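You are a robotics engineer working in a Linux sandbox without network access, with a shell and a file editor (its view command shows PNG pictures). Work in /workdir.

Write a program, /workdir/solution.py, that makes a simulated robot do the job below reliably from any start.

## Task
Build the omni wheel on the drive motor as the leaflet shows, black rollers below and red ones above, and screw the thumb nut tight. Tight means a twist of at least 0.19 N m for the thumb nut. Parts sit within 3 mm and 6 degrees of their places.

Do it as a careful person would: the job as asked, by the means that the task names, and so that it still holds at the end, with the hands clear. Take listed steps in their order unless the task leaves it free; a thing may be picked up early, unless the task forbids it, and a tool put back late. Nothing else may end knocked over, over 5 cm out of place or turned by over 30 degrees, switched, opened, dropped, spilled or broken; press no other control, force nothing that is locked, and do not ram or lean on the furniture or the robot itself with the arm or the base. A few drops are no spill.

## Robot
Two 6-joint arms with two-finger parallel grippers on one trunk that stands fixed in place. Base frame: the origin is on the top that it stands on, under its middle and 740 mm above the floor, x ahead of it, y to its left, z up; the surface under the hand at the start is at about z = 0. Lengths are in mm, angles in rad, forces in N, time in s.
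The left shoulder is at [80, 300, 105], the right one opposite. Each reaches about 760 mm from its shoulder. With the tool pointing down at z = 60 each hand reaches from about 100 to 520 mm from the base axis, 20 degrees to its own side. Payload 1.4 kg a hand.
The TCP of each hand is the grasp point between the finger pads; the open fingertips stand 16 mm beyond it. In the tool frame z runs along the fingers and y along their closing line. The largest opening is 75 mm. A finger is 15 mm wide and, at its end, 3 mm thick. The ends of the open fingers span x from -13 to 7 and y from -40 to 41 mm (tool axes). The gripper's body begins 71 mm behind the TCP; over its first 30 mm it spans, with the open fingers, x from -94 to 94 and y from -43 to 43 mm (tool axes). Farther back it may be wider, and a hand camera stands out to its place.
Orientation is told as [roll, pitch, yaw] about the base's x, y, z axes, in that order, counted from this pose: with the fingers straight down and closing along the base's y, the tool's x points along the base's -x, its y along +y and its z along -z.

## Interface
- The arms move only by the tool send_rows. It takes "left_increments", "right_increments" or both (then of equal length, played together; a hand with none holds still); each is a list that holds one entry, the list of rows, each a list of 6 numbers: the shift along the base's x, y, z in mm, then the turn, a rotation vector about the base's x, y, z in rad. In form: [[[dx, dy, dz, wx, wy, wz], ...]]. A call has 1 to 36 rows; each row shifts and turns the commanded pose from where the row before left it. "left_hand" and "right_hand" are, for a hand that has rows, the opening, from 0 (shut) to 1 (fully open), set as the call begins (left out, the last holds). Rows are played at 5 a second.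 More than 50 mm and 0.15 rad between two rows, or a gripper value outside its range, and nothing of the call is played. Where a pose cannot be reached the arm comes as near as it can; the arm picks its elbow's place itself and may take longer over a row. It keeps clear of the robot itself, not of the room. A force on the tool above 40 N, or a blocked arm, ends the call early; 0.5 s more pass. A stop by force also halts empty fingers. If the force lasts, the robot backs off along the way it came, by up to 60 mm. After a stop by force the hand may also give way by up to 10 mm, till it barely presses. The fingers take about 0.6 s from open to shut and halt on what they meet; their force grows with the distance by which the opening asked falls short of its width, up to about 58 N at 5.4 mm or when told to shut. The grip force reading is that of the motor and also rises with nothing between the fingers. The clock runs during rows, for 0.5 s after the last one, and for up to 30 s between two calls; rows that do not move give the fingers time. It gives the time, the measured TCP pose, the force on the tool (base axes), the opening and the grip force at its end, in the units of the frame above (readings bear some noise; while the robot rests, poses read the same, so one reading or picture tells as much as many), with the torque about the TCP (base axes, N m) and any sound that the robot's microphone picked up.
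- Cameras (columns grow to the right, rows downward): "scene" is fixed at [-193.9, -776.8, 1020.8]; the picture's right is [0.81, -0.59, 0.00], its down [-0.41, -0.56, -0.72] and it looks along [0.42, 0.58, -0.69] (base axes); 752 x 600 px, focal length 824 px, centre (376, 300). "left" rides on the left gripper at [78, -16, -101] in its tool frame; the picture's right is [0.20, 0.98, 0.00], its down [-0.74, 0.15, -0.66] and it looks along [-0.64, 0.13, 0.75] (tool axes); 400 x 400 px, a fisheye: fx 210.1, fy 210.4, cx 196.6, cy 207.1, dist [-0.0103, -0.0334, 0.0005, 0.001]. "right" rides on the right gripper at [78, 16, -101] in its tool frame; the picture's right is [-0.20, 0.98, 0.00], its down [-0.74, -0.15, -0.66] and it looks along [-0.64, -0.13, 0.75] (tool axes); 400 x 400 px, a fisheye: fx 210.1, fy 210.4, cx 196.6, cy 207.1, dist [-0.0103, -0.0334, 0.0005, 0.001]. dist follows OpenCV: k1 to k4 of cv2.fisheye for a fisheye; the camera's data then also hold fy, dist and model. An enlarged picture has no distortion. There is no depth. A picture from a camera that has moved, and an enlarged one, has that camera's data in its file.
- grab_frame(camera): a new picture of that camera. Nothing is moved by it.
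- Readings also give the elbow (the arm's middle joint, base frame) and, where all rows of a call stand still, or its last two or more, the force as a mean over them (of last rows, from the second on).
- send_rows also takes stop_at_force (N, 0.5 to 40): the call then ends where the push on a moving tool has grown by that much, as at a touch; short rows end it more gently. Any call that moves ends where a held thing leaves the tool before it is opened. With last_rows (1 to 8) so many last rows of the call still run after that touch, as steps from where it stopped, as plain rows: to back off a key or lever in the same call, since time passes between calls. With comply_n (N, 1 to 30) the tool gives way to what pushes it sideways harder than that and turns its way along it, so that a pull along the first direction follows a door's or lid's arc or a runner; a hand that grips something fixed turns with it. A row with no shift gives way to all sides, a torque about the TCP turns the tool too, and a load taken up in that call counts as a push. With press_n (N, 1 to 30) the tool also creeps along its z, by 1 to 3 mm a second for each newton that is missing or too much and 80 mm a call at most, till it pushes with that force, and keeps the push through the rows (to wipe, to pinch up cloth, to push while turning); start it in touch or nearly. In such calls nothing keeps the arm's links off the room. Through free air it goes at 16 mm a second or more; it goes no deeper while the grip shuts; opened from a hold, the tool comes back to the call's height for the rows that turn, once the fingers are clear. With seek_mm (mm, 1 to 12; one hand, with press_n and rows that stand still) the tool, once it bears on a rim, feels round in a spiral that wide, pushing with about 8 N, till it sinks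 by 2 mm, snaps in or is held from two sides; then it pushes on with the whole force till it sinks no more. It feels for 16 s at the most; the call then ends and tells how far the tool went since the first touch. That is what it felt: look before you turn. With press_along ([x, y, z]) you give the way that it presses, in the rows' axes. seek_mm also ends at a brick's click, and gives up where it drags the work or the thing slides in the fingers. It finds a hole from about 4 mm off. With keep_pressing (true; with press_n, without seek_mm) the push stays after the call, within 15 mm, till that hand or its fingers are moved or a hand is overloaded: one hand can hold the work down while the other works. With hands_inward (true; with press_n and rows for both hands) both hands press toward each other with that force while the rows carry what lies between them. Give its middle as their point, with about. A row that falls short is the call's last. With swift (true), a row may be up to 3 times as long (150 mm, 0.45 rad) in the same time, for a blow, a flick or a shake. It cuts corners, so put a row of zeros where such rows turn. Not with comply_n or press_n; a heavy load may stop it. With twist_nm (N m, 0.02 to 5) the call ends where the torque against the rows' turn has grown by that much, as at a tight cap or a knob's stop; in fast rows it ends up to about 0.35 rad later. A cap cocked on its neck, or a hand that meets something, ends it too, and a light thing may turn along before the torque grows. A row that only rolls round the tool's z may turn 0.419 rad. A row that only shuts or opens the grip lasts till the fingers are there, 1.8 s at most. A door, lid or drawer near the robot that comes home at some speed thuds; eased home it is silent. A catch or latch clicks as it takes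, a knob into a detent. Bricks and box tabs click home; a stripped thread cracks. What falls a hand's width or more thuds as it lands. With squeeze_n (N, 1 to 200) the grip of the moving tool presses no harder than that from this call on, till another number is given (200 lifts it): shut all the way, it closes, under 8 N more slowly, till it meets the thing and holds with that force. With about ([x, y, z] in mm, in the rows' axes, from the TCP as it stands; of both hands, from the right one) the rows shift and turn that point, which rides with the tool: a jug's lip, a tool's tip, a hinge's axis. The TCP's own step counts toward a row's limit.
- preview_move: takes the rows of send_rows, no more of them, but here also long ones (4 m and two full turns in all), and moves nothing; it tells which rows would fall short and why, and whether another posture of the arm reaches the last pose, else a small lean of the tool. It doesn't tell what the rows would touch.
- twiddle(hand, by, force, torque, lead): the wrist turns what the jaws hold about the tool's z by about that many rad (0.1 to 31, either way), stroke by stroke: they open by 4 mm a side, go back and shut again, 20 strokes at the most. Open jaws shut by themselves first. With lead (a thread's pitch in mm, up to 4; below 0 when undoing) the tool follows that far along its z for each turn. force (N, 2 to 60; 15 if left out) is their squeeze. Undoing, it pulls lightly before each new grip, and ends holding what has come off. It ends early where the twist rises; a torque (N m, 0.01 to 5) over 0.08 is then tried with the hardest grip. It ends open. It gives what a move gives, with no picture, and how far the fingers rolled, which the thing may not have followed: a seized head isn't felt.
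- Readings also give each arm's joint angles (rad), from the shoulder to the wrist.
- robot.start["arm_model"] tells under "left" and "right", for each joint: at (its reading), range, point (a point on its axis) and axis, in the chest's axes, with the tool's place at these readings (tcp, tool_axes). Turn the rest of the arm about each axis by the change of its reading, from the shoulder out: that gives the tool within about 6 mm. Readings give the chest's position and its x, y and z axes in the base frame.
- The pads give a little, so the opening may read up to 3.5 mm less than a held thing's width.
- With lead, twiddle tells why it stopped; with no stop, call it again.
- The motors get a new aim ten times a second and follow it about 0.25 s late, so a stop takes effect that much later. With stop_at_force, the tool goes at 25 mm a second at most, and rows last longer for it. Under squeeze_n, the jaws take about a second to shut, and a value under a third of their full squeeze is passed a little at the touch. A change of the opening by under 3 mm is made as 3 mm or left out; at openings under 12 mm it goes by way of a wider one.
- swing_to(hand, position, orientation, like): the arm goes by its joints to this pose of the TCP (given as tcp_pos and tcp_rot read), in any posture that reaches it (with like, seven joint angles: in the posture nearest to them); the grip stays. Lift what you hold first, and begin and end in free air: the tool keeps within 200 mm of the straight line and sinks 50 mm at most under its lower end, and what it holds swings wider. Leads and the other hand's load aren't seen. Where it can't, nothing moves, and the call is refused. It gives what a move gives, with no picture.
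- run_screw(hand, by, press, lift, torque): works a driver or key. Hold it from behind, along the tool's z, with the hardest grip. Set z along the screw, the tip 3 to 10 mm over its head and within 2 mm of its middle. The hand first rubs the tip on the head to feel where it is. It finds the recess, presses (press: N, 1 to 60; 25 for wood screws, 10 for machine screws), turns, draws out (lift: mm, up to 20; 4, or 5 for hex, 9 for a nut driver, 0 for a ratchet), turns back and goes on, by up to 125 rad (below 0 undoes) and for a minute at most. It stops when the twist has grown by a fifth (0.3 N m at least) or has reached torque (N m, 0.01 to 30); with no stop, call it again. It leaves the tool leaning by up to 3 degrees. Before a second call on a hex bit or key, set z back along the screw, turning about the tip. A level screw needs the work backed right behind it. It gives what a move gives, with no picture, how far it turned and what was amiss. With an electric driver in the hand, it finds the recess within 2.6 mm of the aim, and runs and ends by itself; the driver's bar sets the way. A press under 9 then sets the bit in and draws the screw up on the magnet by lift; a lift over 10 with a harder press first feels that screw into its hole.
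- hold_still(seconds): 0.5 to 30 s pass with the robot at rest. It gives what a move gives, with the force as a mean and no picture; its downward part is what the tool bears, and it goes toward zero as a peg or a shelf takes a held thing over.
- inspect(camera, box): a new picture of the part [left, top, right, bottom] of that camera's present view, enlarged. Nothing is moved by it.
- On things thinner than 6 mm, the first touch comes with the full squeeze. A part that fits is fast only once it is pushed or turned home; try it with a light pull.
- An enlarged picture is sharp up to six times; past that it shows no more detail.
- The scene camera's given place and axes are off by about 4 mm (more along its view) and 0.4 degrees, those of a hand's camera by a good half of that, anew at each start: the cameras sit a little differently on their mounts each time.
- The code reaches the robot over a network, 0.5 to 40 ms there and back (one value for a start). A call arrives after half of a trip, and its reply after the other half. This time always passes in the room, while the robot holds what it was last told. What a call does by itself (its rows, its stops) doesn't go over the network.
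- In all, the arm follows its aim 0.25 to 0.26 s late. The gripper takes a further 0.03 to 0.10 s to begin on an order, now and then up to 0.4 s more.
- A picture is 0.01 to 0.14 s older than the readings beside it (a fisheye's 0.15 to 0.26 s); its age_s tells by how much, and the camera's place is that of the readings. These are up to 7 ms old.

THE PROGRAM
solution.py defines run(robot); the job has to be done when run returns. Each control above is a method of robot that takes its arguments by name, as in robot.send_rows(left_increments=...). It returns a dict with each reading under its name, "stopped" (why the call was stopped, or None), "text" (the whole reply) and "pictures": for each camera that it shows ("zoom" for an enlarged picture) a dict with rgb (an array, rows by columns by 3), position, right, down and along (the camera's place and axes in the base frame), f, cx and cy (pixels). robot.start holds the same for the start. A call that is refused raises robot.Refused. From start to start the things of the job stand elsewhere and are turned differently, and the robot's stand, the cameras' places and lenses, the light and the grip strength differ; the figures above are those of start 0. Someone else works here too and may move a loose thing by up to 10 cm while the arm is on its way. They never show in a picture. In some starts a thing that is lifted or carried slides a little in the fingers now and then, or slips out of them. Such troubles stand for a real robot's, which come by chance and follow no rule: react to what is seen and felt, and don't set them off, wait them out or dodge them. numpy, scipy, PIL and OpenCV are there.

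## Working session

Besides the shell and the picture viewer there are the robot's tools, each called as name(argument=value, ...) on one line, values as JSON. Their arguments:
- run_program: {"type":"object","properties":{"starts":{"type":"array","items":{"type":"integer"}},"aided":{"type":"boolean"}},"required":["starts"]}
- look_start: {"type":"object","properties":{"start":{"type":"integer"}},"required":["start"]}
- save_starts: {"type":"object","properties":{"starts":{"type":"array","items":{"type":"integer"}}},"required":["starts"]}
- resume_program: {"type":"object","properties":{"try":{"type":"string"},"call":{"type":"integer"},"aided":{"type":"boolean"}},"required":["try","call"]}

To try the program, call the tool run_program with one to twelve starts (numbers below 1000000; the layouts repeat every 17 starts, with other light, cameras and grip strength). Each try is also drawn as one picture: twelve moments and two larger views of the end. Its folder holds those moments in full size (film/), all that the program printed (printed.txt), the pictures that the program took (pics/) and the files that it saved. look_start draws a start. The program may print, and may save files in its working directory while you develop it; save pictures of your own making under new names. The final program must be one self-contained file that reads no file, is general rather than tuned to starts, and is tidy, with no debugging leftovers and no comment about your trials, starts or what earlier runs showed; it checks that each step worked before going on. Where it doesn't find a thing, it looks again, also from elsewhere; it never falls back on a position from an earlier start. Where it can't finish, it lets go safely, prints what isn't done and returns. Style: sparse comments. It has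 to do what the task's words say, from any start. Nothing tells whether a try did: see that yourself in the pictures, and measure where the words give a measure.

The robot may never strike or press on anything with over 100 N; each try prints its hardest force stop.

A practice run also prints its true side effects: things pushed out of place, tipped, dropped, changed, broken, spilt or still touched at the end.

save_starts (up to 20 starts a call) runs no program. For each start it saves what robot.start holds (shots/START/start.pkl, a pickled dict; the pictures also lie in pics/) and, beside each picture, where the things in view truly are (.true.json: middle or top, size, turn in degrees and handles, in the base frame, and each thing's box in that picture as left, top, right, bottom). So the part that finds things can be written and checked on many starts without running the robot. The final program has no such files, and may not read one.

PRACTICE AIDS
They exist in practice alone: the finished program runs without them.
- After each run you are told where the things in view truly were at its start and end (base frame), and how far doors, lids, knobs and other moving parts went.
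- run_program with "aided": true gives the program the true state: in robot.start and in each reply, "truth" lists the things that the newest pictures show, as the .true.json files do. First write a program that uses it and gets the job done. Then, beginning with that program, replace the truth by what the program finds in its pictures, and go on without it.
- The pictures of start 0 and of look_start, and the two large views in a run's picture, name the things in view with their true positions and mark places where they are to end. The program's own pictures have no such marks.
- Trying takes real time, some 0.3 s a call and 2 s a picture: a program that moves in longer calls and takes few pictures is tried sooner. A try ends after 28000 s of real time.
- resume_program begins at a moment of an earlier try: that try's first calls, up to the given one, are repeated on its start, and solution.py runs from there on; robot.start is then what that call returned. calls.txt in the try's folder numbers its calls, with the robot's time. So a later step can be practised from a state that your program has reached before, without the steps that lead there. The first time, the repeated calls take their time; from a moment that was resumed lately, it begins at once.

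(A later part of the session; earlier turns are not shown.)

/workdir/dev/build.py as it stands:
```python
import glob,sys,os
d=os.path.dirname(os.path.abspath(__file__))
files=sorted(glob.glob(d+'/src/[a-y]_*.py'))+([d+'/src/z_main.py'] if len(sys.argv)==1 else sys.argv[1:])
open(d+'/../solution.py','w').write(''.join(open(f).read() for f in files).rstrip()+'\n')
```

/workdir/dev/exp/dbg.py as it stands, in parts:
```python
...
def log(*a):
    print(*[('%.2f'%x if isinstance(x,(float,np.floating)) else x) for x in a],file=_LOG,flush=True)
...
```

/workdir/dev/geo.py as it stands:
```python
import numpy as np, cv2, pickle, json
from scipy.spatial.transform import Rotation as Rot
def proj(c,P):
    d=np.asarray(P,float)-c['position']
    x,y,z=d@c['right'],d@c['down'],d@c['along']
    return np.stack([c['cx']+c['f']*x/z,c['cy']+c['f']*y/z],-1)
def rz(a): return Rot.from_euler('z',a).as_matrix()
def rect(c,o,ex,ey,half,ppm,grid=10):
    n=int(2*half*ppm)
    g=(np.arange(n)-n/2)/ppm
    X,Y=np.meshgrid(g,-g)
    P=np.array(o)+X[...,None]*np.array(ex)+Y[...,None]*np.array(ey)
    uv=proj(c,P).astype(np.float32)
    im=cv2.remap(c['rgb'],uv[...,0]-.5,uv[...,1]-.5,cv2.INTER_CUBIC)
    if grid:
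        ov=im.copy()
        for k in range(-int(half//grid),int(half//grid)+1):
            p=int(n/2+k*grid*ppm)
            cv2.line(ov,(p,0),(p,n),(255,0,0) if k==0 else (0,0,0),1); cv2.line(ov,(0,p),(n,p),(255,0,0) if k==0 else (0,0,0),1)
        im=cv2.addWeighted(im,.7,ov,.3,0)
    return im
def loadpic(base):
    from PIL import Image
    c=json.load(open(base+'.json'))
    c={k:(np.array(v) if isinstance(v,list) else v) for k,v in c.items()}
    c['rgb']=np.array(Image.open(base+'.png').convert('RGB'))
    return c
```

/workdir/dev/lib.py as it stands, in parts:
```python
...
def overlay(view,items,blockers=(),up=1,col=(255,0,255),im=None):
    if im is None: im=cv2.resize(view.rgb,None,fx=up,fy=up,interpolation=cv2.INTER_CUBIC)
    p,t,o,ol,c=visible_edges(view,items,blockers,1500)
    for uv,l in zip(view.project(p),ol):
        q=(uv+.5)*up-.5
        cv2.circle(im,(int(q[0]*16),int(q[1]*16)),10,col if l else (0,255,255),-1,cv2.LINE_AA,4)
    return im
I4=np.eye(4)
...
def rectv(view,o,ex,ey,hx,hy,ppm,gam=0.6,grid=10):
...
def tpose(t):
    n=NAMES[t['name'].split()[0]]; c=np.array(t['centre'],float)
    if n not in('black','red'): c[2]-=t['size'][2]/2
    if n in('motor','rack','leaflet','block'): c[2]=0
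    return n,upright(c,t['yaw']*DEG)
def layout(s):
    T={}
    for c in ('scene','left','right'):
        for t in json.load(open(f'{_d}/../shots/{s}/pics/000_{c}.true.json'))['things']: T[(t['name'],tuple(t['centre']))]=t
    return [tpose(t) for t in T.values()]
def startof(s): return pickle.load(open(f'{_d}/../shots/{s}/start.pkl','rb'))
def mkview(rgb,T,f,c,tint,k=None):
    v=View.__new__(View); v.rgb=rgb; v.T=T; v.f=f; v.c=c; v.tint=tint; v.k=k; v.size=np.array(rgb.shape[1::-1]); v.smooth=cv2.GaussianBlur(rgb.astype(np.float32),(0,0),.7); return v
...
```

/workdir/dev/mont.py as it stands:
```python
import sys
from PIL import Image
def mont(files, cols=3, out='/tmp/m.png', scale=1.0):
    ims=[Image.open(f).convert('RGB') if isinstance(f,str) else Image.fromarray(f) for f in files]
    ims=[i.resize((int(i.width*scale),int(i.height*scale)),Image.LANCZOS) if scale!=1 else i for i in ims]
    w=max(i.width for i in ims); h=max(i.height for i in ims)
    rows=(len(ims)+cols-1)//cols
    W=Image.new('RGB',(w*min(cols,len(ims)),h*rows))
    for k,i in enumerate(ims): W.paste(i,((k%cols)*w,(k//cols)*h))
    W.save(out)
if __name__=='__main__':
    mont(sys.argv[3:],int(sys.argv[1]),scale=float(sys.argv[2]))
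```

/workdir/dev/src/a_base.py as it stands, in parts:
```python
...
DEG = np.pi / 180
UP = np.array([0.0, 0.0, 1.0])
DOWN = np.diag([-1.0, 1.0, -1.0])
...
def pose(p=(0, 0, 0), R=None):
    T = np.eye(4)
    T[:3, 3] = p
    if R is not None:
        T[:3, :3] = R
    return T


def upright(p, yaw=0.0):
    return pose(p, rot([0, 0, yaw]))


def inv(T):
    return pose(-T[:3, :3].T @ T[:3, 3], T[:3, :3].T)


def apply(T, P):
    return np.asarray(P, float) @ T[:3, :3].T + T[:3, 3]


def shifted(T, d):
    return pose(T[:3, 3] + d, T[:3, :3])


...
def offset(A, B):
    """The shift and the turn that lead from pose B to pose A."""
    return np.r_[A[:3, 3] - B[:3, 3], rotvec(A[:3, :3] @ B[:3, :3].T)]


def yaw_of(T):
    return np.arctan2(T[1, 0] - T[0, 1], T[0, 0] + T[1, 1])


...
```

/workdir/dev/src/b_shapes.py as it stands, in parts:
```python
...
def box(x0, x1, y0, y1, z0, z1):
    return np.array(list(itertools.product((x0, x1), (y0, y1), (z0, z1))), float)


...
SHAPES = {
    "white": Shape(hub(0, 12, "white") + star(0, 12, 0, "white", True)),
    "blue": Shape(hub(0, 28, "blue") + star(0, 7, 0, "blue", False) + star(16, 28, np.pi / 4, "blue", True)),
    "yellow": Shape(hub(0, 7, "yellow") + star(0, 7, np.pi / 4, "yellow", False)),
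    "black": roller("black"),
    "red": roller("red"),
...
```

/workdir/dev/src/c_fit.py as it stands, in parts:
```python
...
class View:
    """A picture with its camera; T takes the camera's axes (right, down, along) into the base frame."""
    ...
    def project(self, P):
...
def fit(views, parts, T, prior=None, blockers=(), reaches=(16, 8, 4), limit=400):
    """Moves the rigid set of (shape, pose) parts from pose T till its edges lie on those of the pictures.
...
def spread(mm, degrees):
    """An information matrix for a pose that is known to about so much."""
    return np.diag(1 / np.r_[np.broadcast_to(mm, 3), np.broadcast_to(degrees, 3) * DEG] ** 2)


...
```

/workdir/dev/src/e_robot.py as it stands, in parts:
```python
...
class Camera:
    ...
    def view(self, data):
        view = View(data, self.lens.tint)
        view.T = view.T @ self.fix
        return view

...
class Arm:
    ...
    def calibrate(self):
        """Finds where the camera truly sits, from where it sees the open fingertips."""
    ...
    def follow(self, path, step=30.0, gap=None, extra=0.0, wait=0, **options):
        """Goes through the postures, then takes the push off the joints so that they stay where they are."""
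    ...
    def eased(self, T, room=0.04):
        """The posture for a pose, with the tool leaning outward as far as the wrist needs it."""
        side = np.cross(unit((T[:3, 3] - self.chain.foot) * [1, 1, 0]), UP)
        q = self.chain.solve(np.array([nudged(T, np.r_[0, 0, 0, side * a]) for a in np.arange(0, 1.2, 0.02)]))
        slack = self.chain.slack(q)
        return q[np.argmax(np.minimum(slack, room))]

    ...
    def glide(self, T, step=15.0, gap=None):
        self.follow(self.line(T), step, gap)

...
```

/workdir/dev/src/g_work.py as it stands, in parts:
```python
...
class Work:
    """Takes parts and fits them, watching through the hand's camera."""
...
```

```bash
cd /workdir/dev; python3 - <<'E'
from lib import *
for t in json.load(open('../shots/11/pics/000_scene.true.json'))['things']: print(t['name'],t['centre'],t['size'],t['yaw'])
ims=[]
for s,c in((11,'scene'),(10,'scene'),(0,'right')):
    v=View(startof(s)['pictures'][c]); L=layout(s); R=[T for n,T in L if n=='rack'][0]
    parts=[(SHAPES['rack'],I4)]+[(SHAPES[n],inv(R)@T) for n,T in L if n in('red','black')]
    f=fit([v],parts[1:],R,None,(),(16,8,4)); print(f.score,offset(f.T,R))
    uv=v.project(apply(f.T,box(-95,95,-105,105,0,30))); a=np.maximum(uv.min(0),0).astype(int); b=uv.max(0).astype(int)
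    im=overlay(v,[(s_,f.T@l) for s_,l in parts],up=3)[3*a[1]:3*b[1],3*a[0]:3*b[0]]; ims.append(im[:640,:640])
mont(ims,3)
E
```

```text
drive motor [332.0, -3.0, 72.0] [130.0, 120.0, 143.0] 67.0
white star plate [224.0, 261.0, 17.0] [105.0, 105.0, 12.0] 50.0
blue star plate [263.0, 486.0, 14.0] [117.0, 117.0, 28.0] -42.0
yellow star plate [421.0, 244.0, 18.0] [117.0, 117.0, 7.0] -122.0
black roller [201.0, -155.0, 22.0] [53.0, 27.0, 27.0] -88.0
black roller [254.0, -243.0, 22.0] [53.0, 27.0, 27.0] -88.0
black roller [301.0, -151.0, 22.0] [53.0, 27.0, 27.0] -88.0
black roller [353.0, -240.0, 22.0] [53.0, 27.0, 27.0] -88.0
red roller [204.0, -245.0, 22.0] [53.0, 27.0, 27.0] -88.0
red roller [251.0, -153.0, 22.0] [53.0, 27.0, 27.0] -88.0
red roller [304.0, -241.0, 22.0] [53.0, 27.0, 27.0] -88.0
red roller [351.0, -150.0, 22.0] [53.0, 27.0, 27.0] -88.0
thumb nut [479.0, 117.0, 8.0] [36.0, 36.0, 16.0] 110.0
round block [421.0, 244.0, 7.0] [60.0, 60.0, 14.0] -122.0
round block [267.0, 244.0, 7.0] [60.0, 60.0, 14.0] -106.0
round block [274.0, 392.0, 7.0] [60.0, 60.0, 14.0] -79.0Traceback (most recent call last):
  File "<stdin>", line 5, in <module>
IndexError: list index out of range
```

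View /tmp/m.png

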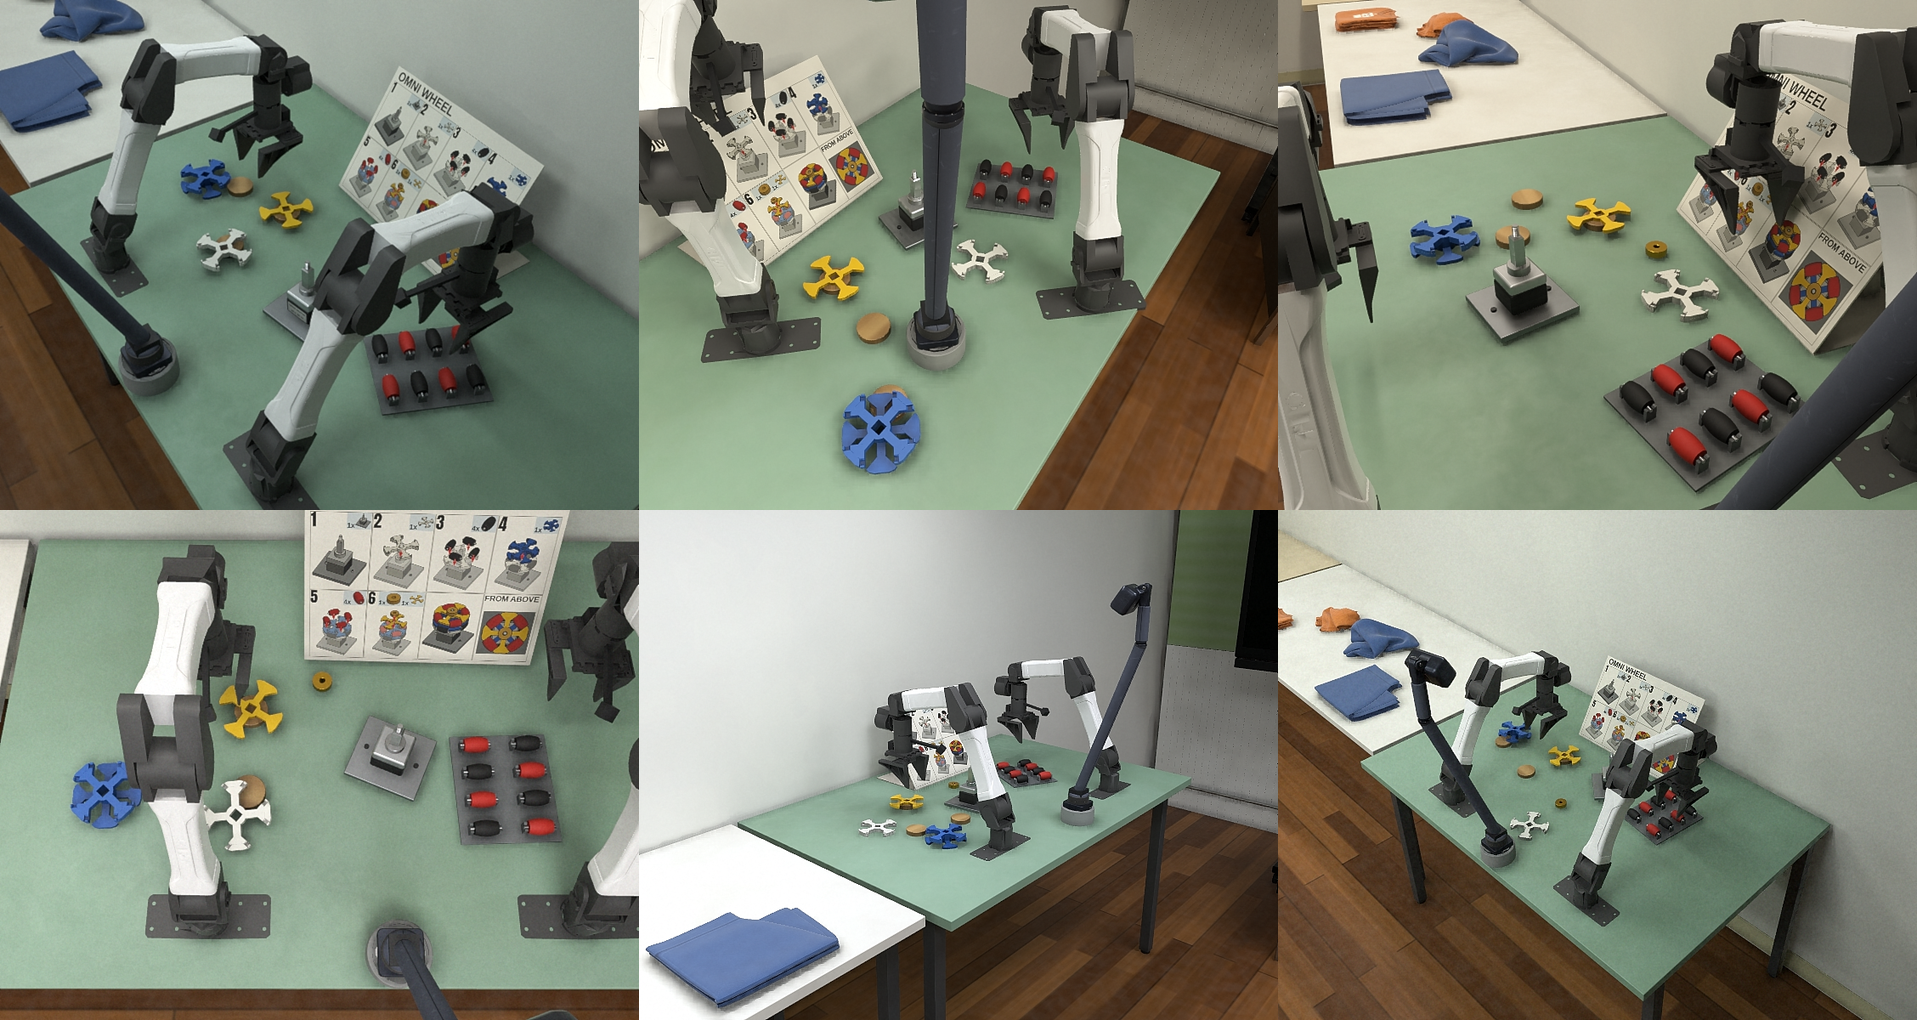

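```bash
cd /workdir/dev; cat >> lib.py <<'E'
def rackof(L):
    rs=[T for n,T in L if n in('red','black')]
    return upright(np.mean([T[:3,3] for T in rs],0)*[1,1,0],yaw_of(rs[0])) if len(rs)==8 else None
E
python3 - <<'E'
from lib import *
ims=[]
for s,c in((11,'scene'),(10,'scene'),(4,'scene')):
    v=View(startof(s)['pictures'][c]); L=layout(s); R=rackof(L)
    parts=[(SHAPES['rack'],I4)]+[(SHAPES[n],inv(R)@T) for n,T in L if n in('red','black')]
    f=fit([v],parts[1:],R,(R,spread(15,[.3,.3,5])),(),(16,8,4)); print(f.score,offset(f.T,R))
    ims.append(rectv(v,apply(f.T,[0,0,4]),f.T[:3,0],-f.T[:3,1],110,115,2.6))
mont(ims,3)
print([ (s,[n for n,T in layout(s) if n in('rack','leaflet')]) for s in range(17)])
E
```

```text
0.7806252167852575 [-2.18  1.57  2.96 -0.   -0.   -0.  ]
0.7601900217123115 [-7.37 -2.42  1.18 -0.    0.   -0.  ]
0.7643608417794963 [ 8.23 10.46 -3.17  0.    0.    0.  ]
[(0, ['rack']), (1, ['rack']), (2, ['rack']), (3, ['rack']), (4, ['rack', 'leaflet']), (5, ['rack']), (6, []), (7, ['rack']), (8, ['rack']), (9, ['rack']), (10, ['leaflet', 'rack']), (11, []), (12, ['rack']), (13, ['rack']), (14, ['rack']), (15, ['rack']), (16, ['rack'])]
```

View /tmp/m.png

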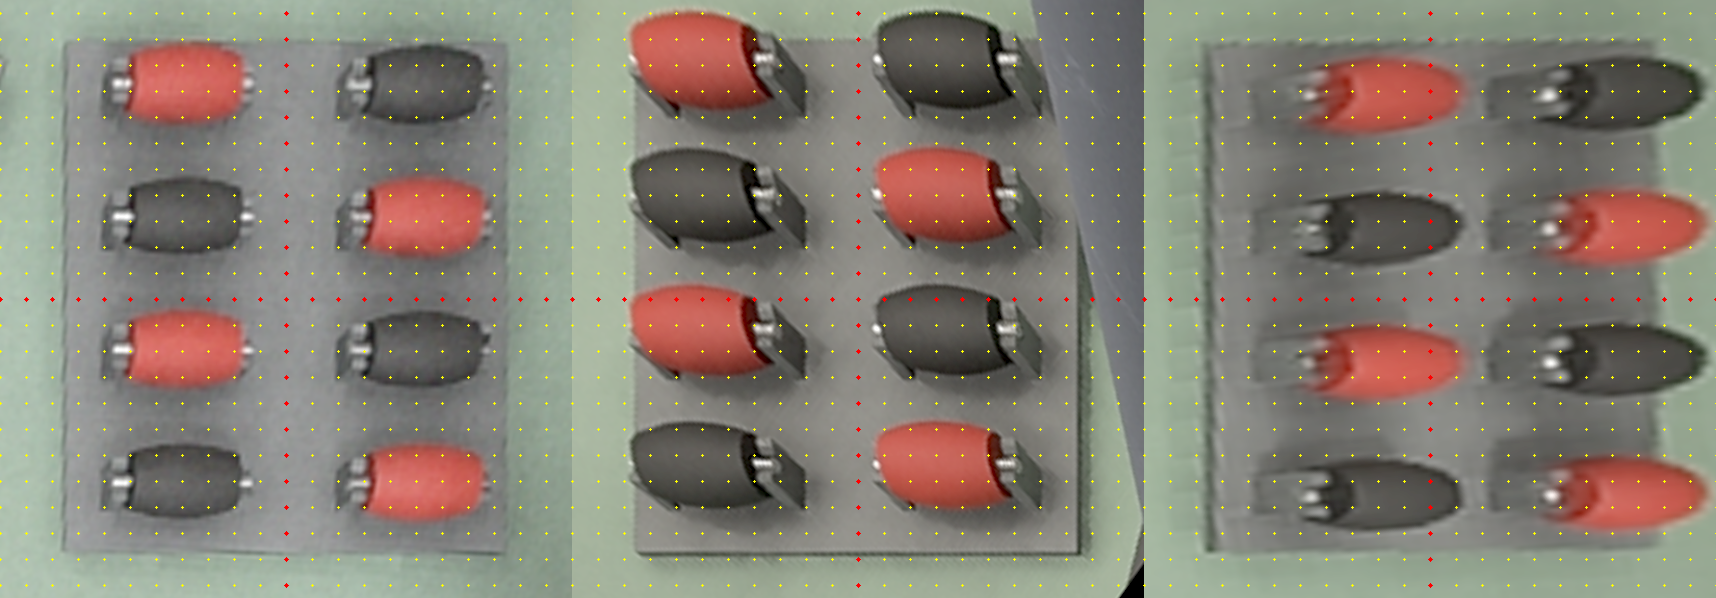

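```bash
cd /workdir/dev; cat > exp/e11.py <<'E'
def lookout(arm,h):
    return arm.eased(upright(arm.chain.foot,-np.sign(arm.chain.foot[1])*h*DEG)@pose([190,0,320],DOWN))
def run(robot):
    w=Work(robot); sc=Camera(robot,'scene'); out={}; tr={}
    def shot(key,cam):
        r=robot.grab_frame(camera=cam.name); v=cam.view(r['pictures'][cam.name]); out[key]=v.n
        for t in r['truth']: tr[(t['name'],tuple(t['centre']))]=t
    for a in w.arms:
        log('calib',a.calibrate(),a.camera.fix[:3,3],a.T[:3,3])
        a.glide(shifted(a.T,80*UP),30,75); a.follow([lookout(a,0)])
    shot('s0',sc)
    for a in w.arms:
        for h in(35,90,130,-25):
            a.follow([lookout(a,h)]); shot(a.side[0]+str(h),a.camera); log(h,a.q,a.T[:3,3],a.gap)
    shot('s1',sc)
    pickle.dump((out,list(tr.values())),open('survey.pkl','wb'))
E
python3 build.py exp/dbg.py exp/e11.py
```

```text
(no output)
```

run_program(starts=[17,19,20,21,23,24,27,28,30,31,32,33], aided=true)

```text
start 17: the program ran to its end; ended at 39 s after 24 calls; force stops 0; side effects: none; picture: runs/016_start17/film.png
truly, at the start (base frame, mm): drive motor middle [306.0, -49.0, 72.0], turned -79.0 degrees; white star plate middle [257.0, 181.0, 20.0], turned -108.0 degrees; blue star plate middle [344.0, 416.0, 14.0], turned -60.0 degrees; yellow star plate middle [432.0, 213.0, 18.0], turned -110.0 degrees; black roller middle [356.0, -203.0, 22.0], turned -117.0 degrees; black roller middle [359.0, -306.0, 22.0], turned -117.0 degrees; black roller middle [445.0, -249.0, 22.0], turned -117.0 degrees; black roller middle [448.0, -352.0, 22.0], turned -117.0 degrees; red roller middle [315.0, -283.0, 22.0], turned -117.0 degrees; red roller middle [400.0, -226.0, 22.0], turned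 -117.0 degrees; red roller middle [403.0, -329.0, 22.0], turned -117.0 degrees; red roller middle [489.0, -272.0, 22.0], turned -117.0 degrees; thumb nut middle [477.0, 35.0, 8.0], turned -148.0 degrees; roller rack middle [402.0, -278.0, 13.0], turned -117.0 degrees; round block middle [397.0, 352.0, 7.0], turned -115.0 degrees; round block middle [432.0, 213.0, 7.0], turned -110.0 degrees
truly, at the end (base frame, mm): drive motor middle [306.0, -49.0, 72.0], turned -79.0 degrees; white star plate middle [257.0, 181.0, 20.0], turned -108.0 degrees; blue star plate middle [344.0, 416.0, 14.0], turned -60.0 degrees; yellow star plate middle [432.0, 213.0, 18.0], turned -110.0 degrees; black roller middle [356.0, -203.0, 22.0], turned -117.0 degrees; black roller middle [359.0, -306.0, 22.0], turned -117.0 degrees; black roller middle [445.0, -249.0, 22.0], turned -117.0 degrees; black roller middle [448.0, -352.0, 22.0], turned -117.0 degrees; red roller middle [315.0, -283.0, 22.0], turned -117.0 degrees; red roller middle [400.0, -226.0, 22.0], turned -117.0 degrees; red roller middle [403.0, -329.0, 22.0], turned -117.0 degrees; red roller middle [489.0, -272.0, 22.0], turned -117.0 degrees; thumb nut middle [477.0, 35.0, 8.0], turned -148.0 degrees; round block middle [397.0, 352.0, 7.0], turned -115.0 degrees; round block middle [276.0, 196.0, 7.0], turned -117.0 degrees; roller rack middle [402.0, -278.0, 13.0], turned -117.0 degrees

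start 19: the program ran to its end; ended at 39 s after 24 calls; force stops 0; side effects: none; picture: runs/016_start19/film.png
truly, at the start (base frame, mm): drive motor middle [232.0, 80.0, 72.0], turned -13.0 degrees; white star plate middle [219.0, 259.0, 18.0], turned 18.0 degrees; blue star plate middle [225.0, 534.0, 14.0], turned -135.0 degrees; yellow star plate middle [375.0, 350.0, 18.0], turned -82.0 degrees; black roller middle [186.0, -119.0, 22.0], turned -86.0 degrees; black roller middle [243.0, -205.0, 22.0], turned -86.0 degrees; black roller middle [286.0, -111.0, 22.0], turned -86.0 degrees; black roller middle [343.0, -197.0, 22.0], turned -86.0 degrees; red roller middle [193.0, -209.0, 22.0], turned -86.0 degrees; red roller middle [236.0, -115.0, 22.0], turned -86.0 degrees; red roller middle [293.0, -201.0, 22.0], turned -86.0 degrees; red roller middle [336.0, -108.0, 22.0], turned -86.0 degrees; thumb nut middle [349.0, 90.0, 8.0], turned 15.0 degrees; round block middle [375.0, 350.0, 7.0], turned -82.0 degrees; round block middle [241.0, 291.0, 7.0], turned -87.0 degrees; roller rack middle [265.0, -158.0, 13.0], turned -86.0 degrees
truly, at the end (base frame, mm): drive motor middle [232.0, 80.0, 72.0], turned -13.0 degrees; white star plate middle [219.0, 259.0, 18.0], turned 18.0 degrees; blue star plate middle [225.0, 534.0, 14.0], turned -135.0 degrees; yellow star plate middle [375.0, 350.0, 18.0], turned -82.0 degrees; black roller middle [243.0, -205.0, 22.0], turned -86.0 degrees; black roller middle [343.0, -197.0, 22.0], turned -86.0 degrees; red roller middle [193.0, -209.0, 22.0], turned -86.0 degrees; red roller middle [293.0, -201.0, 22.0], turned -86.0 degrees; thumb nut middle [349.0, 90.0, 8.0], turned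 15.0 degrees; round block middle [241.0, 291.0, 7.0], turned -87.0 degrees; round block middle [310.0, 493.0, 7.0], turned -53.0 degrees; round block middle [375.0, 350.0, 7.0], turned -82.0 degrees; roller rack middle [265.0, -158.0, 13.0], turned -86.0 degrees

start 20: the program ran to its end; ended at 38 s after 24 calls; force stops 0; side effects: none; picture: runs/016_start20/film.png
truly, at the start (base frame, mm): drive motor middle [304.0, -117.0, 72.0], turned 18.0 degrees; white star plate middle [299.0, 98.0, 15.0], turned 91.0 degrees; blue star plate middle [344.0, 333.0, 21.0], turned 33.0 degrees; yellow star plate middle [445.0, 77.0, 18.0], turned -97.0 degrees; black roller middle [173.0, -302.0, 22.0], turned -74.0 degrees; black roller middle [246.0, -374.0, 22.0], turned -74.0 degrees; black roller middle [269.0, -274.0, 22.0], turned -74.0 degrees; black roller middle [342.0, -346.0, 22.0], turned -74.0 degrees; red roller middle [198.0, -388.0, 22.0], turned -74.0 degrees; red roller middle [221.0, -288.0, 22.0], turned -74.0 degrees; red roller middle [294.0, -360.0, 22.0], turned -74.0 degrees; red roller middle [317.0, -260.0, 22.0], turned -74.0 degrees; thumb nut middle [550.0, -341.0, 8.0], turned -131.0 degrees; round block middle [402.0, 281.0, 7.0], turned -104.0 degrees; roller rack middle [258.0, -324.0, 13.0], turned -74.0 degrees; round block middle [330.0, 145.0, 7.0], turned -94.0 degrees
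truly, at the end (base frame, mm): drive motor middle [304.0, -117.0, 72.0], turned 18.0 degrees; white star plate middle [299.0, 98.0, 15.0], turned 91.0 degrees; blue star plate middle [344.0, 333.0, 21.0], turned 33.0 degrees; yellow star plate middle [445.0, 77.0, 18.0], turned -97.0 degrees; black roller middle [173.0, -302.0, 22.0], turned -74.0 degrees; black roller middle [246.0, -374.0, 22.0], turned -74.0 degrees; black roller middle [269.0, -274.0, 22.0], turned -74.0 degrees; black roller middle [342.0, -346.0, 22.0], turned -74.0 degrees; red roller middle [198.0, -388.0, 22.0], turned -74.0 degrees; red roller middle [221.0, -288.0, 22.0], turned -74.0 degrees; red roller middle [294.0, -360.0, 22.0], turned -74.0 degrees; red roller middle [317.0, -260.0, 22.0], turned -74.0 degrees; thumb nut middle [550.0, -341.0, 8.0], turned -131.0 degrees; roller rack middle [258.0, -324.0, 13.0], turned -74.0 degrees; round block middle [402.0, 281.0, 7.0], turned -104.0 degrees; round block middle [330.0, 145.0, 7.0], turned -94.0 degrees

start 21: the program ran to its end; ended at 38 s after 24 calls; force stops 0; side effects: none; picture: runs/016_start21/film.png
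truly, at the start (base frame, mm): drive motor middle [318.0, 1.0, 72.0], turned 115.0 degrees; white star plate middle [183.0, -111.0, 6.0], turned 69.0 degrees; blue star plate middle [-150.0, 103.0, 24.0], turned 131.0 degrees; yellow star plate middle [173.0, 175.0, 18.0], turned -59.0 degrees; black roller middle [332.0, -287.0, 22.0], turned -20.0 degrees; black roller middle [434.0, -270.0, 22.0], turned -20.0 degrees; black roller middle [366.0, -193.0, 22.0], turned -20.0 degrees; black roller middle [468.0, -176.0, 22.0], turned -20.0 degrees; red roller middle [417.0, -317.0, 22.0], turned -20.0 degrees; red roller middle [349.0, -240.0, 22.0], turned -20.0 degrees; red roller middle [451.0, -223.0, 22.0], turned -20.0 degrees; red roller middle [383.0, -146.0, 22.0], turned -20.0 degrees; thumb nut middle [471.0, -55.0, 8.0], turned 11.0 degrees; roller rack middle [400.0, -231.0, 13.0], turned -20.0 degrees; wheel leaflet middle [404.0, 284.0, 133.0], turned -44.0 degrees; round block middle [173.0, 175.0, 7.0], turned -59.0 degrees
truly, at the end (base frame, mm): drive motor middle [318.0, 1.0, 72.0], turned 115.0 degrees; white star plate middle [183.0, -111.0, 6.0], turned 69.0 degrees; blue star plate middle [-150.0, 103.0, 24.0], turned 131.0 degrees; yellow star plate middle [173.0, 175.0, 18.0], turned -59.0 degrees; black roller middle [332.0, -287.0, 22.0], turned -20.0 degrees; black roller middle [434.0, -270.0, 22.0], turned -20.0 degrees; black roller middle [366.0, -193.0, 22.0], turned -20.0 degrees; black roller middle [468.0, -176.0, 22.0], turned -20.0 degrees; red roller middle [417.0, -317.0, 22.0], turned -20.0 degrees; red roller middle [349.0, -240.0, 22.0], turned -20.0 degrees; red roller middle [451.0, -223.0, 22.0], turned -20.0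 degrees; red roller middle [383.0, -146.0, 22.0], turned -20.0 degrees; thumb nut middle [471.0, -55.0, 8.0], turned 11.0 degrees; wheel leaflet middle [404.0, 284.0, 133.0], turned -44.0 degrees; round block middle [173.0, 175.0, 7.0], turned -59.0 degrees; roller rack middle [400.0, -231.0, 13.0], turned -20.0 degrees

start 23: the program ran to its end; ended at 38 s after 24 calls; force stops 0; side effects: none; picture: runs/016_start23/film.png
truly, at the start (base frame, mm): drive motor middle [348.0, 47.0, 72.0], turned -4.0 degrees; white star plate middle [179.0, 155.0, 6.0], turned -174.0 degrees; blue star plate middle [454.0, 469.0, 14.0], turned -84.0 degrees; yellow star plate middle [433.0, 202.0, 18.0], turned -72.0 degrees; black roller middle [243.0, -96.0, 22.0], turned -93.0 degrees; black roller middle [288.0, -188.0, 22.0], turned -93.0 degrees; black roller middle [343.0, -101.0, 22.0], turned -93.0 degrees; black roller middle [388.0, -193.0, 22.0], turned -93.0 degrees; red roller middle [238.0, -186.0, 22.0], turned -93.0 degrees; red roller middle [293.0, -98.0, 22.0], turned -93.0 degrees; red roller middle [338.0, -191.0, 22.0], turned -93.0 degrees; red roller middle [393.0, -103.0, 22.0], turned -93.0 degrees; thumb nut middle [489.0, -21.0, 8.0], turned -109.0 degrees; round block middle [433.0, 202.0, 7.0], turned -72.0 degrees; round block middle [310.0, 240.0, 7.0], turned -90.0 degrees; round block middle [367.0, 417.0, 7.0], turned -73.0 degrees
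truly, at the end (base frame, mm): drive motor middle [348.0, 47.0, 72.0], turned -4.0 degrees; white star plate middle [179.0, 155.0, 6.0], turned -174.0 degrees; blue star plate middle [454.0, 469.0, 14.0], turned -84.0 degrees; yellow star plate middle [433.0, 202.0, 18.0], turned -72.0 degrees; black roller middle [388.0, -193.0, 22.0], turned -93.0 degrees; red roller middle [238.0, -186.0, 22.0], turned -93.0 degrees; red roller middle [338.0, -191.0, 22.0], turned -93.0 degrees; red roller middle [393.0, -103.0, 22.0], turned -93.0 degrees; thumb nut middle [489.0, -21.0, 8.0], turned -109.0 degrees; round block middle [367.0, 417.0, 7.0], turned -73.0 degrees; round block middle [310.0, 240.0, 7.0], turned -90.0 degrees; round block middle [433.0, 202.0, 7.0], turned -72.0 degrees; roller rack middle [316.0, -144.0, 13.0], turned -93.0 degrees

start 24: the program ran to its end; ended at 38 s after 24 calls; force stops 0; side effects: none; picture: runs/016_start24/film.png
truly, at the start (base frame, mm): drive motor middle [322.0, 116.0, 72.0], turned 7.0 degrees; white star plate middle [399.0, 451.0, 6.0], turned 131.0 degrees; blue star plate middle [200.0, 374.0, 14.0], turned -81.0 degrees; yellow star plate middle [464.0, 264.0, 18.0], turned -93.0 degrees; black roller middle [310.0, -141.0, 22.0], turned -117.0 degrees; black roller middle [314.0, -244.0, 22.0], turned -117.0 degrees; black roller middle [400.0, -186.0, 22.0], turned -117.0 degrees; black roller middle [404.0, -289.0, 22.0], turned -117.0 degrees; red roller middle [270.0, -221.0, 22.0], turned -117.0 degrees; red roller middle [355.0, -163.0, 22.0], turned -117.0 degrees; red roller middle [359.0, -266.0, 22.0], turned -117.0 degrees; red roller middle [444.0, -208.0, 22.0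], turned -117.0 degrees; thumb nut middle [467.0, 36.0, 8.0], turned -155.0 degrees; round block middle [464.0, 264.0, 7.0], turned -93.0 degrees; roller rack middle [357.0, -215.0, 13.0], turned -117.0 degrees; round block middle [300.0, 390.0, 7.0], turned -90.0 degrees
truly, at the end (base frame, mm): drive motor middle [322.0, 116.0, 72.0], turned 7.0 degrees; white star plate middle [399.0, 451.0, 6.0], turned 131.0 degrees; blue star plate middle [200.0, 374.0, 14.0], turned -81.0 degrees; yellow star plate middle [464.0, 264.0, 18.0], turned -93.0 degrees; black roller middle [310.0, -141.0, 22.0], turned -117.0 degrees; black roller middle [314.0, -244.0, 22.0], turned -117.0 degrees; black roller middle [400.0, -186.0, 22.0], turned -117.0 degrees; black roller middle [404.0, -289.0, 22.0], turned -117.0 degrees; red roller middle [270.0, -221.0, 22.0], turned -117.0 degrees; red roller middle [355.0, -163.0, 22.0], turned -117.0 degrees; red roller middle [359.0, -266.0, 22.0], turned -117.0 degrees; red roller middle [444.0, -208.0, 22.0], turned -117.0 degrees; thumb nut middle [467.0, 36.0, 8.0], turned -155.0 degrees; round block middle [300.0, 390.0, 7.0], turned -90.0 degrees; round block middle [260.0, 240.0, 7.0], turned -90.0 degrees; roller rack middle [357.0, -215.0, 13.0], turned -117.0 degrees

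start 27: the program ran to its end; ended at 39 s after 24 calls; force stops 0; side effects: none; picture: runs/016_start27/film.png
truly, at the start (base frame, mm): drive motor middle [481.0, 47.0, 72.0], turned 103.0 degrees; white star plate middle [413.0, -182.0, 6.0], turned -49.0 degrees; blue star plate middle [694.0, 124.0, 14.0], turned 43.0 degrees; yellow star plate middle [666.0, -149.0, 18.0], turned -172.0 degrees; black roller middle [231.0, -28.0, 22.0], turned -166.0 degrees; black roller middle [155.0, -99.0, 22.0], turned -166.0 degrees; black roller middle [255.0, -125.0, 22.0], turned -166.0 degrees; black roller middle [180.0, -196.0, 22.0], turned -166.0 degrees; red roller middle [143.0, -50.0, 22.0], turned -166.0 degrees; red roller middle [243.0, -77.0, 22.0], turned -166.0 degrees; red roller middle [167.0, -147.0, 22.0], turned -166.0 degrees; red roller middle [267.0, -174.0, 22.0], turned -166.0 degrees; thumb nut middle [536.0, -201.0, 8.0], turned -72.0 degrees; wheel leaflet middle [439.0, -389.0, 133.0], turned 179.0 degrees; roller rack middle [205.0, -112.0, 13.0], turned -166.0 degrees; round block middle [666.0, -149.0, 7.0], turned -172.0 degrees
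truly, at the end (base frame, mm): drive motor middle [481.0, 47.0, 72.0], turned 103.0 degrees; white star plate middle [413.0, -182.0, 6.0], turned -49.0 degrees; blue star plate middle [694.0, 124.0, 14.0], turned 43.0 degrees; yellow star plate middle [666.0, -149.0, 18.0], turned -172.0 degrees; black roller middle [231.0, -28.0, 22.0], turned -166.0 degrees; black roller middle [155.0, -99.0, 22.0], turned -166.0 degrees; black roller middle [255.0, -125.0, 22.0], turned -166.0 degrees; black roller middle [180.0, -196.0, 22.0], turned -166.0 degrees; red roller middle [143.0, -50.0, 22.0], turned -166.0 degrees; red roller middle [243.0, -77.0, 22.0], turned -166.0 degrees; red roller middle [167.0, -147.0, 22.0], turned -166.0 degrees; red roller middle [267.0, -174.0, 22.0], turned -166.0 degrees; thumb nut middle [536.0, -201.0, 8.0], turned -72.0 degrees; wheel leaflet middle [439.0, -389.0, 133.0], turned 179.0 degrees; roller rack middle [205.0, -112.0, 13.0], turned -166.0 degrees

start 28: the program ran to its end; ended at 38 s after 24 calls; force stops 0; side effects: none; picture: runs/016_start28/film.png
truly, at the start (base frame, mm): drive motor middle [332.0, -3.0, 72.0], turned 67.0 degrees; white star plate middle [224.0, 261.0, 17.0], turned 50.0 degrees; blue star plate middle [263.0, 486.0, 14.0], turned -42.0 degrees; yellow star plate middle [421.0, 244.0, 18.0], turned -122.0 degrees; black roller middle [201.0, -155.0, 22.0], turned -88.0 degrees; black roller middle [254.0, -243.0, 22.0], turned -88.0 degrees; black roller middle [301.0, -151.0, 22.0], turned -88.0 degrees; black roller middle [353.0, -240.0, 22.0], turned -88.0 degrees; red roller middle [204.0, -245.0, 22.0], turned -88.0 degrees; red roller middle [251.0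, -153.0, 22.0], turned -88.0 degrees; red roller middle [304.0, -241.0, 22.0], turned -88.0 degrees; red roller middle [351.0, -150.0, 22.0], turned -88.0 degrees; thumb nut middle [479.0, 117.0, 8.0], turned 110.0 degrees; round block middle [421.0, 244.0, 7.0], turned -122.0 degrees; round block middle [267.0, 244.0, 7.0], turned -106.0 degrees; round block middle [274.0, 392.0, 7.0], turned -79.0 degrees
truly, at the end (base frame, mm): drive motor middle [332.0, -3.0, 72.0], turned 67.0 degrees; white star plate middle [224.0, 261.0, 17.0], turned 50.0 degrees; blue star plate middle [263.0, 486.0, 14.0], turned -42.0 degrees; yellow star plate middle [421.0, 244.0, 18.0], turned -122.0 degrees; black roller middle [201.0, -155.0, 22.0], turned -88.0 degrees; black roller middle [254.0, -243.0, 22.0], turned -88.0 degrees; black roller middle [301.0, -151.0, 22.0], turned -88.0 degrees; black roller middle [353.0, -240.0, 22.0], turned -88.0 degrees; red roller middle [204.0, -245.0, 22.0], turned -88.0 degrees; red roller middle [251.0, -153.0, 22.0], turned -88.0 degrees; red roller middle [304.0, -241.0, 22.0], turned -88.0 degrees; red roller middle [351.0, -150.0, 22.0], turned -88.0 degrees; thumb nut middle [479.0, 117.0, 8.0], turned 110.0 degrees; round block middle [274.0, 392.0, 7.0], turned -79.0 degrees; round block middle [267.0, 244.0, 7.0], turned -106.0 degrees; roller rack middle [277.0, -197.0, 13.0], turned -88.0 degrees

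start 30: the program ran to its end; ended at 38 s after 24 calls; force stops 0; side effects: none; picture: runs/016_start30/film.png
truly, at the start (base frame, mm): drive motor middle [273.0, -50.0, 72.0], turned 90.0 degrees; white star plate middle [189.0, 310.0, 6.0], turned -174.0 degrees; blue star plate middle [455.0, 383.0, 23.0], turned -82.0 degrees; yellow star plate middle [368.0, 198.0, 18.0], turned -91.0 degrees; black roller middle [259.0, -200.0, 22.0], turned -111.0 degrees; black roller middle [274.0, -302.0, 22.0], turned -111.0 degrees; black roller middle [352.0, -236.0, 22.0], turned -111.0 degrees; black roller middle [367.0, -337.0, 22.0], turned -111.0 degrees; red roller middle [227.0, -284.0, 22.0], turned -111.0 degrees; red roller middle [306.0, -218.0, 22.0], turned -111.0 degrees; red roller middle [320.0, -320.0, 22.0], turned -111.0 degrees; red roller middle [399.0, -253.0, 22.0], turned -111.0 degrees; thumb nut middle [411.0, -108.0, 8.0], turned -144.0 degrees; round block middle [410.0, 343.0, 7.0], turned -79.0 degrees; round block middle [368.0, 198.0, 7.0], turned -91.0 degrees; roller rack middle [313.0, -269.0, 13.0], turned -111.0 degrees
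truly, at the end (base frame, mm): drive motor middle [273.0, -50.0, 72.0], turned 90.0 degrees; white star plate middle [189.0, 310.0, 6.0], turned -174.0 degrees; blue star plate middle [455.0, 383.0, 23.0], turned -82.0 degrees; yellow star plate middle [368.0, 198.0, 18.0], turned -91.0 degrees; black roller middle [259.0, -200.0, 22.0], turned -111.0 degrees; black roller middle [274.0, -302.0, 22.0], turned -111.0 degrees; black roller middle [352.0, -236.0, 22.0], turned -111.0 degrees; black roller middle [367.0, -337.0, 22.0], turned -111.0 degrees; red roller middle [227.0, -284.0, 22.0], turned -111.0 degrees; red roller middle [306.0, -218.0, 22.0], turned -111.0 degrees; red roller middle [320.0, -320.0, 22.0], turned -111.0 degrees; red roller middle [399.0, -253.0, 22.0], turned -111.0 degrees; thumb nut middle [411.0, -108.0, 8.0], turned -144.0 degrees; roller rack middle [313.0, -269.0, 13.0], turned -111.0 degrees; round block middle [410.0, 343.0, 7.0], turned -79.0 degrees; round block middle [260.0, 190.0, 7.0], turned -90.0 degrees

start 31: the program ran to its end; ended at 38 s after 24 calls; force stops 0; side effects: none; picture: runs/016_start31/film.png
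truly, at the start (base frame, mm): drive motor middle [289.0, -93.0, 72.0], turned 15.0 degrees; white star plate middle [166.0, 99.0, 6.0], turned -153.0 degrees; blue star plate middle [227.0, 303.0, 22.0], turned 7.0 degrees; yellow star plate middle [503.0, 133.0, 18.0], turned -88.0 degrees; black roller middle [348.0, -232.0, 22.0], turned -94.0 degrees; black roller middle [391.0, -325.0, 22.0], turned -94.0 degrees; black roller middle [448.0, -239.0, 22.0], turned -94.0 degrees; black roller middle [491.0, -332.0, 22.0], turned -94.0 degrees; red roller middle [342.0, -322.0, 22.0], turned -94.0 degrees; red roller middle [398.0, -236.0, 22.0], turned -94.0 degrees; red roller middle [441.0, -329.0, 22.0], turned -94.0 degrees; red roller middle [498.0, -243.0, 22.0], turned -94.0 degrees; thumb nut middle [550.0, 32.0, 8.0], turned -90.0 degrees; roller rack middle [420.0, -282.0, 13.0], turned -94.0 degrees; round block middle [292.0, 297.0, 7.0], turned -70.0 degrees; round block middle [310.0, 140.0, 7.0], turned -90.0 degrees
truly, at the end (base frame, mm): drive motor middle [289.0, -93.0, 72.0], turned 15.0 degrees; white star plate middle [166.0, 99.0, 6.0], turned -153.0 degrees; blue star plate middle [227.0, 303.0, 22.0], turned 7.0 degrees; yellow star plate middle [503.0, 133.0, 18.0], turned -88.0 degrees; black roller middle [348.0, -232.0, 22.0], turned -94.0 degrees; black roller middle [391.0, -325.0, 22.0], turned -94.0 degrees; black roller middle [448.0, -239.0, 22.0], turned -94.0 degrees; black roller middle [491.0, -332.0, 22.0], turned -94.0 degrees; red roller middle [342.0, -322.0, 22.0], turned -94.0 degrees; red roller middle [398.0, -236.0, 22.0], turned -94.0 degrees; red roller middle [441.0, -329.0, 22.0], turned -94.0 degrees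; red roller middle [498.0, -243.0, 22.0], turned -94.0 degrees; thumb nut middle [550.0, 32.0, 8.0], turned -90.0 degrees; round block middle [292.0, 297.0, 7.0], turned -70.0 degrees; roller rack middle [420.0, -282.0, 13.0], turned -94.0 degrees; round block middle [310.0, 140.0, 7.0], turned -90.0 degrees

start 32: the program ran to its end; ended at 38 s after 24 calls; force stops 0; side effects: none; picture: runs/016_start32/film.png
truly, at the start (base frame, mm): drive motor middle [456.0, -13.0, 72.0], turned 49.0 degrees; white star plate middle [143.0, 29.0, 6.0], turned -11.0 degrees; blue star plate middle [420.0, 429.0, 23.0], turned 174.0 degrees; yellow star plate middle [452.0, 205.0, 18.0], turned -81.0 degrees; black roller middle [392.0, -170.0, 22.0], turned -97.0 degrees; black roller middle [431.0, -266.0, 22.0], turned -97.0 degrees; black roller middle [492.0, -182.0, 22.0], turned -97.0 degrees; black roller middle [531.0, -278.0, 22.0], turned -97.0 degrees; red roller middle [382.0, -260.0, 22.0], turned -97.0 degrees; red roller middle [442.0, -176.0, 22.0], turned -97.0 degrees; red roller middle [481.0, -272.0, 22.0], turned -97.0 degrees; red roller middle [541.0, -188.0, 22.0], turned -97.0 degrees; thumb nut middle [278.0, 35.0, 8.0], turned -143.0 degrees; round block middle [310.0, 240.0, 7.0], turned -90.0 degrees; round block middle [452.0, 205.0, 7.0], turned -81.0 degrees; roller rack middle [462.0, -224.0, 13.0], turned -97.0 degrees
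truly, at the end (base frame, mm): drive motor middle [456.0, -13.0, 72.0], turned 49.0 degrees; white star plate middle [143.0, 29.0, 6.0], turned -11.0 degrees; blue star plate middle [420.0, 429.0, 23.0], turned 174.0 degrees; yellow star plate middle [452.0, 205.0, 18.0], turned -81.0 degrees; black roller middle [392.0, -170.0, 22.0], turned -97.0 degrees; black roller middle [431.0, -266.0, 22.0], turned -97.0 degrees; black roller middle [492.0, -182.0, 22.0], turned -97.0 degrees; black roller middle [531.0, -278.0, 22.0], turned -97.0 degrees; red roller middle [382.0, -260.0, 22.0], turned -97.0 degrees; red roller middle [442.0, -176.0, 22.0], turned -97.0 degrees; red roller middle [481.0, -272.0, 22.0], turned -97.0 degrees; red roller middle [541.0, -188.0, 22.0], turned -97.0 degrees; thumb nut middle [278.0, 35.0, 8.0], turned -143.0 degrees; round block middle [365.0, 427.0, 7.0], turned -98.0 degrees; round block middle [310.0, 240.0, 7.0], turned -90.0 degrees; round block middle [452.0, 205.0, 7.0], turned -81.0 degrees

start 33: the program ran to its end; ended at 39 s after 24 calls; force stops 0; side effects: none; picture: runs/016_start33/film.png
truly, at the start (base frame, mm): drive motor middle [348.0, 52.0, 72.0], turned 153.0 degrees; white star plate middle [186.0, 137.0, 6.0], turned -90.0 degrees; blue star plate middle [205.0, 422.0, 23.0], turned -33.0 degrees; yellow star plate middle [442.0, 227.0, 18.0], turned -83.0 degrees; black roller middle [280.0, -142.0, 22.0], turned -77.0 degrees; black roller middle [349.0, -218.0, 22.0], turned -77.0 degrees; black roller middle [378.0, -120.0, 22.0], turned -77.0 degrees; black roller middle [446.0, -196.0, 22.0], turned -77.0 degrees; red roller middle [300.0, -229.0, 22.0], turned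 -77.0 degrees; red roller middle [329.0, -131.0, 22.0], turned -77.0 degrees; red roller middle [398.0, -207.0, 22.0], turned -77.0 degrees; red roller middle [426.0, -108.0, 22.0], turned -77.0 degrees; thumb nut middle [577.0, -188.0, 8.0], turned -140.0 degrees; round block middle [442.0, 227.0, 7.0], turned -83.0 degrees; round block middle [310.0, 240.0, 7.0], turned -90.0 degrees; roller rack middle [364.0, -169.0, 13.0], turned -77.0 degrees
truly, at the end (base frame, mm): drive motor middle [348.0, 52.0, 72.0], turned 153.0 degrees; white star plate middle [186.0, 137.0, 6.0], turned -90.0 degrees; blue star plate middle [205.0, 422.0, 23.0], turned -33.0 degrees; yellow star plate middle [442.0, 227.0, 18.0], turned -83.0 degrees; black roller middle [280.0, -142.0, 22.0], turned -77.0 degrees; black roller middle [349.0, -218.0, 22.0], turned -77.0 degrees; black roller middle [378.0, -120.0, 22.0], turned -77.0 degrees; black roller middle [446.0, -196.0, 22.0], turned -77.0 degrees; red roller middle [300.0, -229.0, 22.0], turned -77.0 degrees; red roller middle [329.0, -131.0, 22.0], turned -77.0 degrees; red roller middle [398.0, -207.0, 22.0], turned -77.0 degrees; red roller middle [426.0, -108.0, 22.0], turned -77.0 degrees; thumb nut middle [577.0, -188.0, 8.0], turned -140.0 degrees; round block middle [249.0, 391.0, 7.0], turned -97.0 degrees; round block middle [310.0, 240.0, 7.0], turned -90.0 degrees; roller rack middle [364.0, -169.0, 13.0], turned -77.0 degrees
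```

```bash
cd /workdir/dev; cat >> lib.py <<'E'
def sv(s):
    d=glob.glob(f'{_d}/../runs/016_start{s}')[0]; out,tr=pickle.load(open(d+'/survey.pkl','rb'))
    return {k:mkview(*pickle.load(open(d+'/v%03d.pkl'%n,'rb'))) for k,n in out.items()},[tpose(t) for t in tr]
SV=[17,19,20,21,23,24,27,28,30,31,32,33]
E
cat ../runs/016_start21/log.txt | cut -c1-150| head -8; python3 - <<'E'
from lib import *
ims=[]
for s in (17,21,27):
    V,L=sv(s)
    for k in('l35','l90','l-25','r35','r90','r-25'):
        v=V[k]; ims.append(cv2.resize(overlay(v,[(SHAPES[n],T) for n,T in L if n not in('block',)]),(320,320),interpolation=cv2.INTER_AREA))
mont(ims,6)
E
```

```text
  fit [0] FINGER s 0.71 n 136 d [-3.6 -0.3  3.3 -0.   0.  -0. ]
calib True [ 0.5 -1.6  4.6] [391.  220.5 291.2]
  fit [1] FINGER s 0.79 n 139 d [-0.7  3.2 -1.3 -0.   0.   0. ]
calib True [-2.9  1.9 -0.1] [ 398.  -293.9  121.6]
35 [ 0.6 -0.4  1.4  1.5  1.6  0. ] [218.1 189.6 318.7] 75.00
90 [ 1.6 -0.5  1.4  1.5  1.6 -0. ] [ 60.3 111.8 324.9] 75.00
130 [ 2.3 -0.4  1.4  1.5  1.6  0. ] [-64.5 148.9 319.3] 75.00
-25 [-0.4 -0.5  1.4  1.5  1.6 -0. ] [230.2 377.1 316. ] 75.00
```

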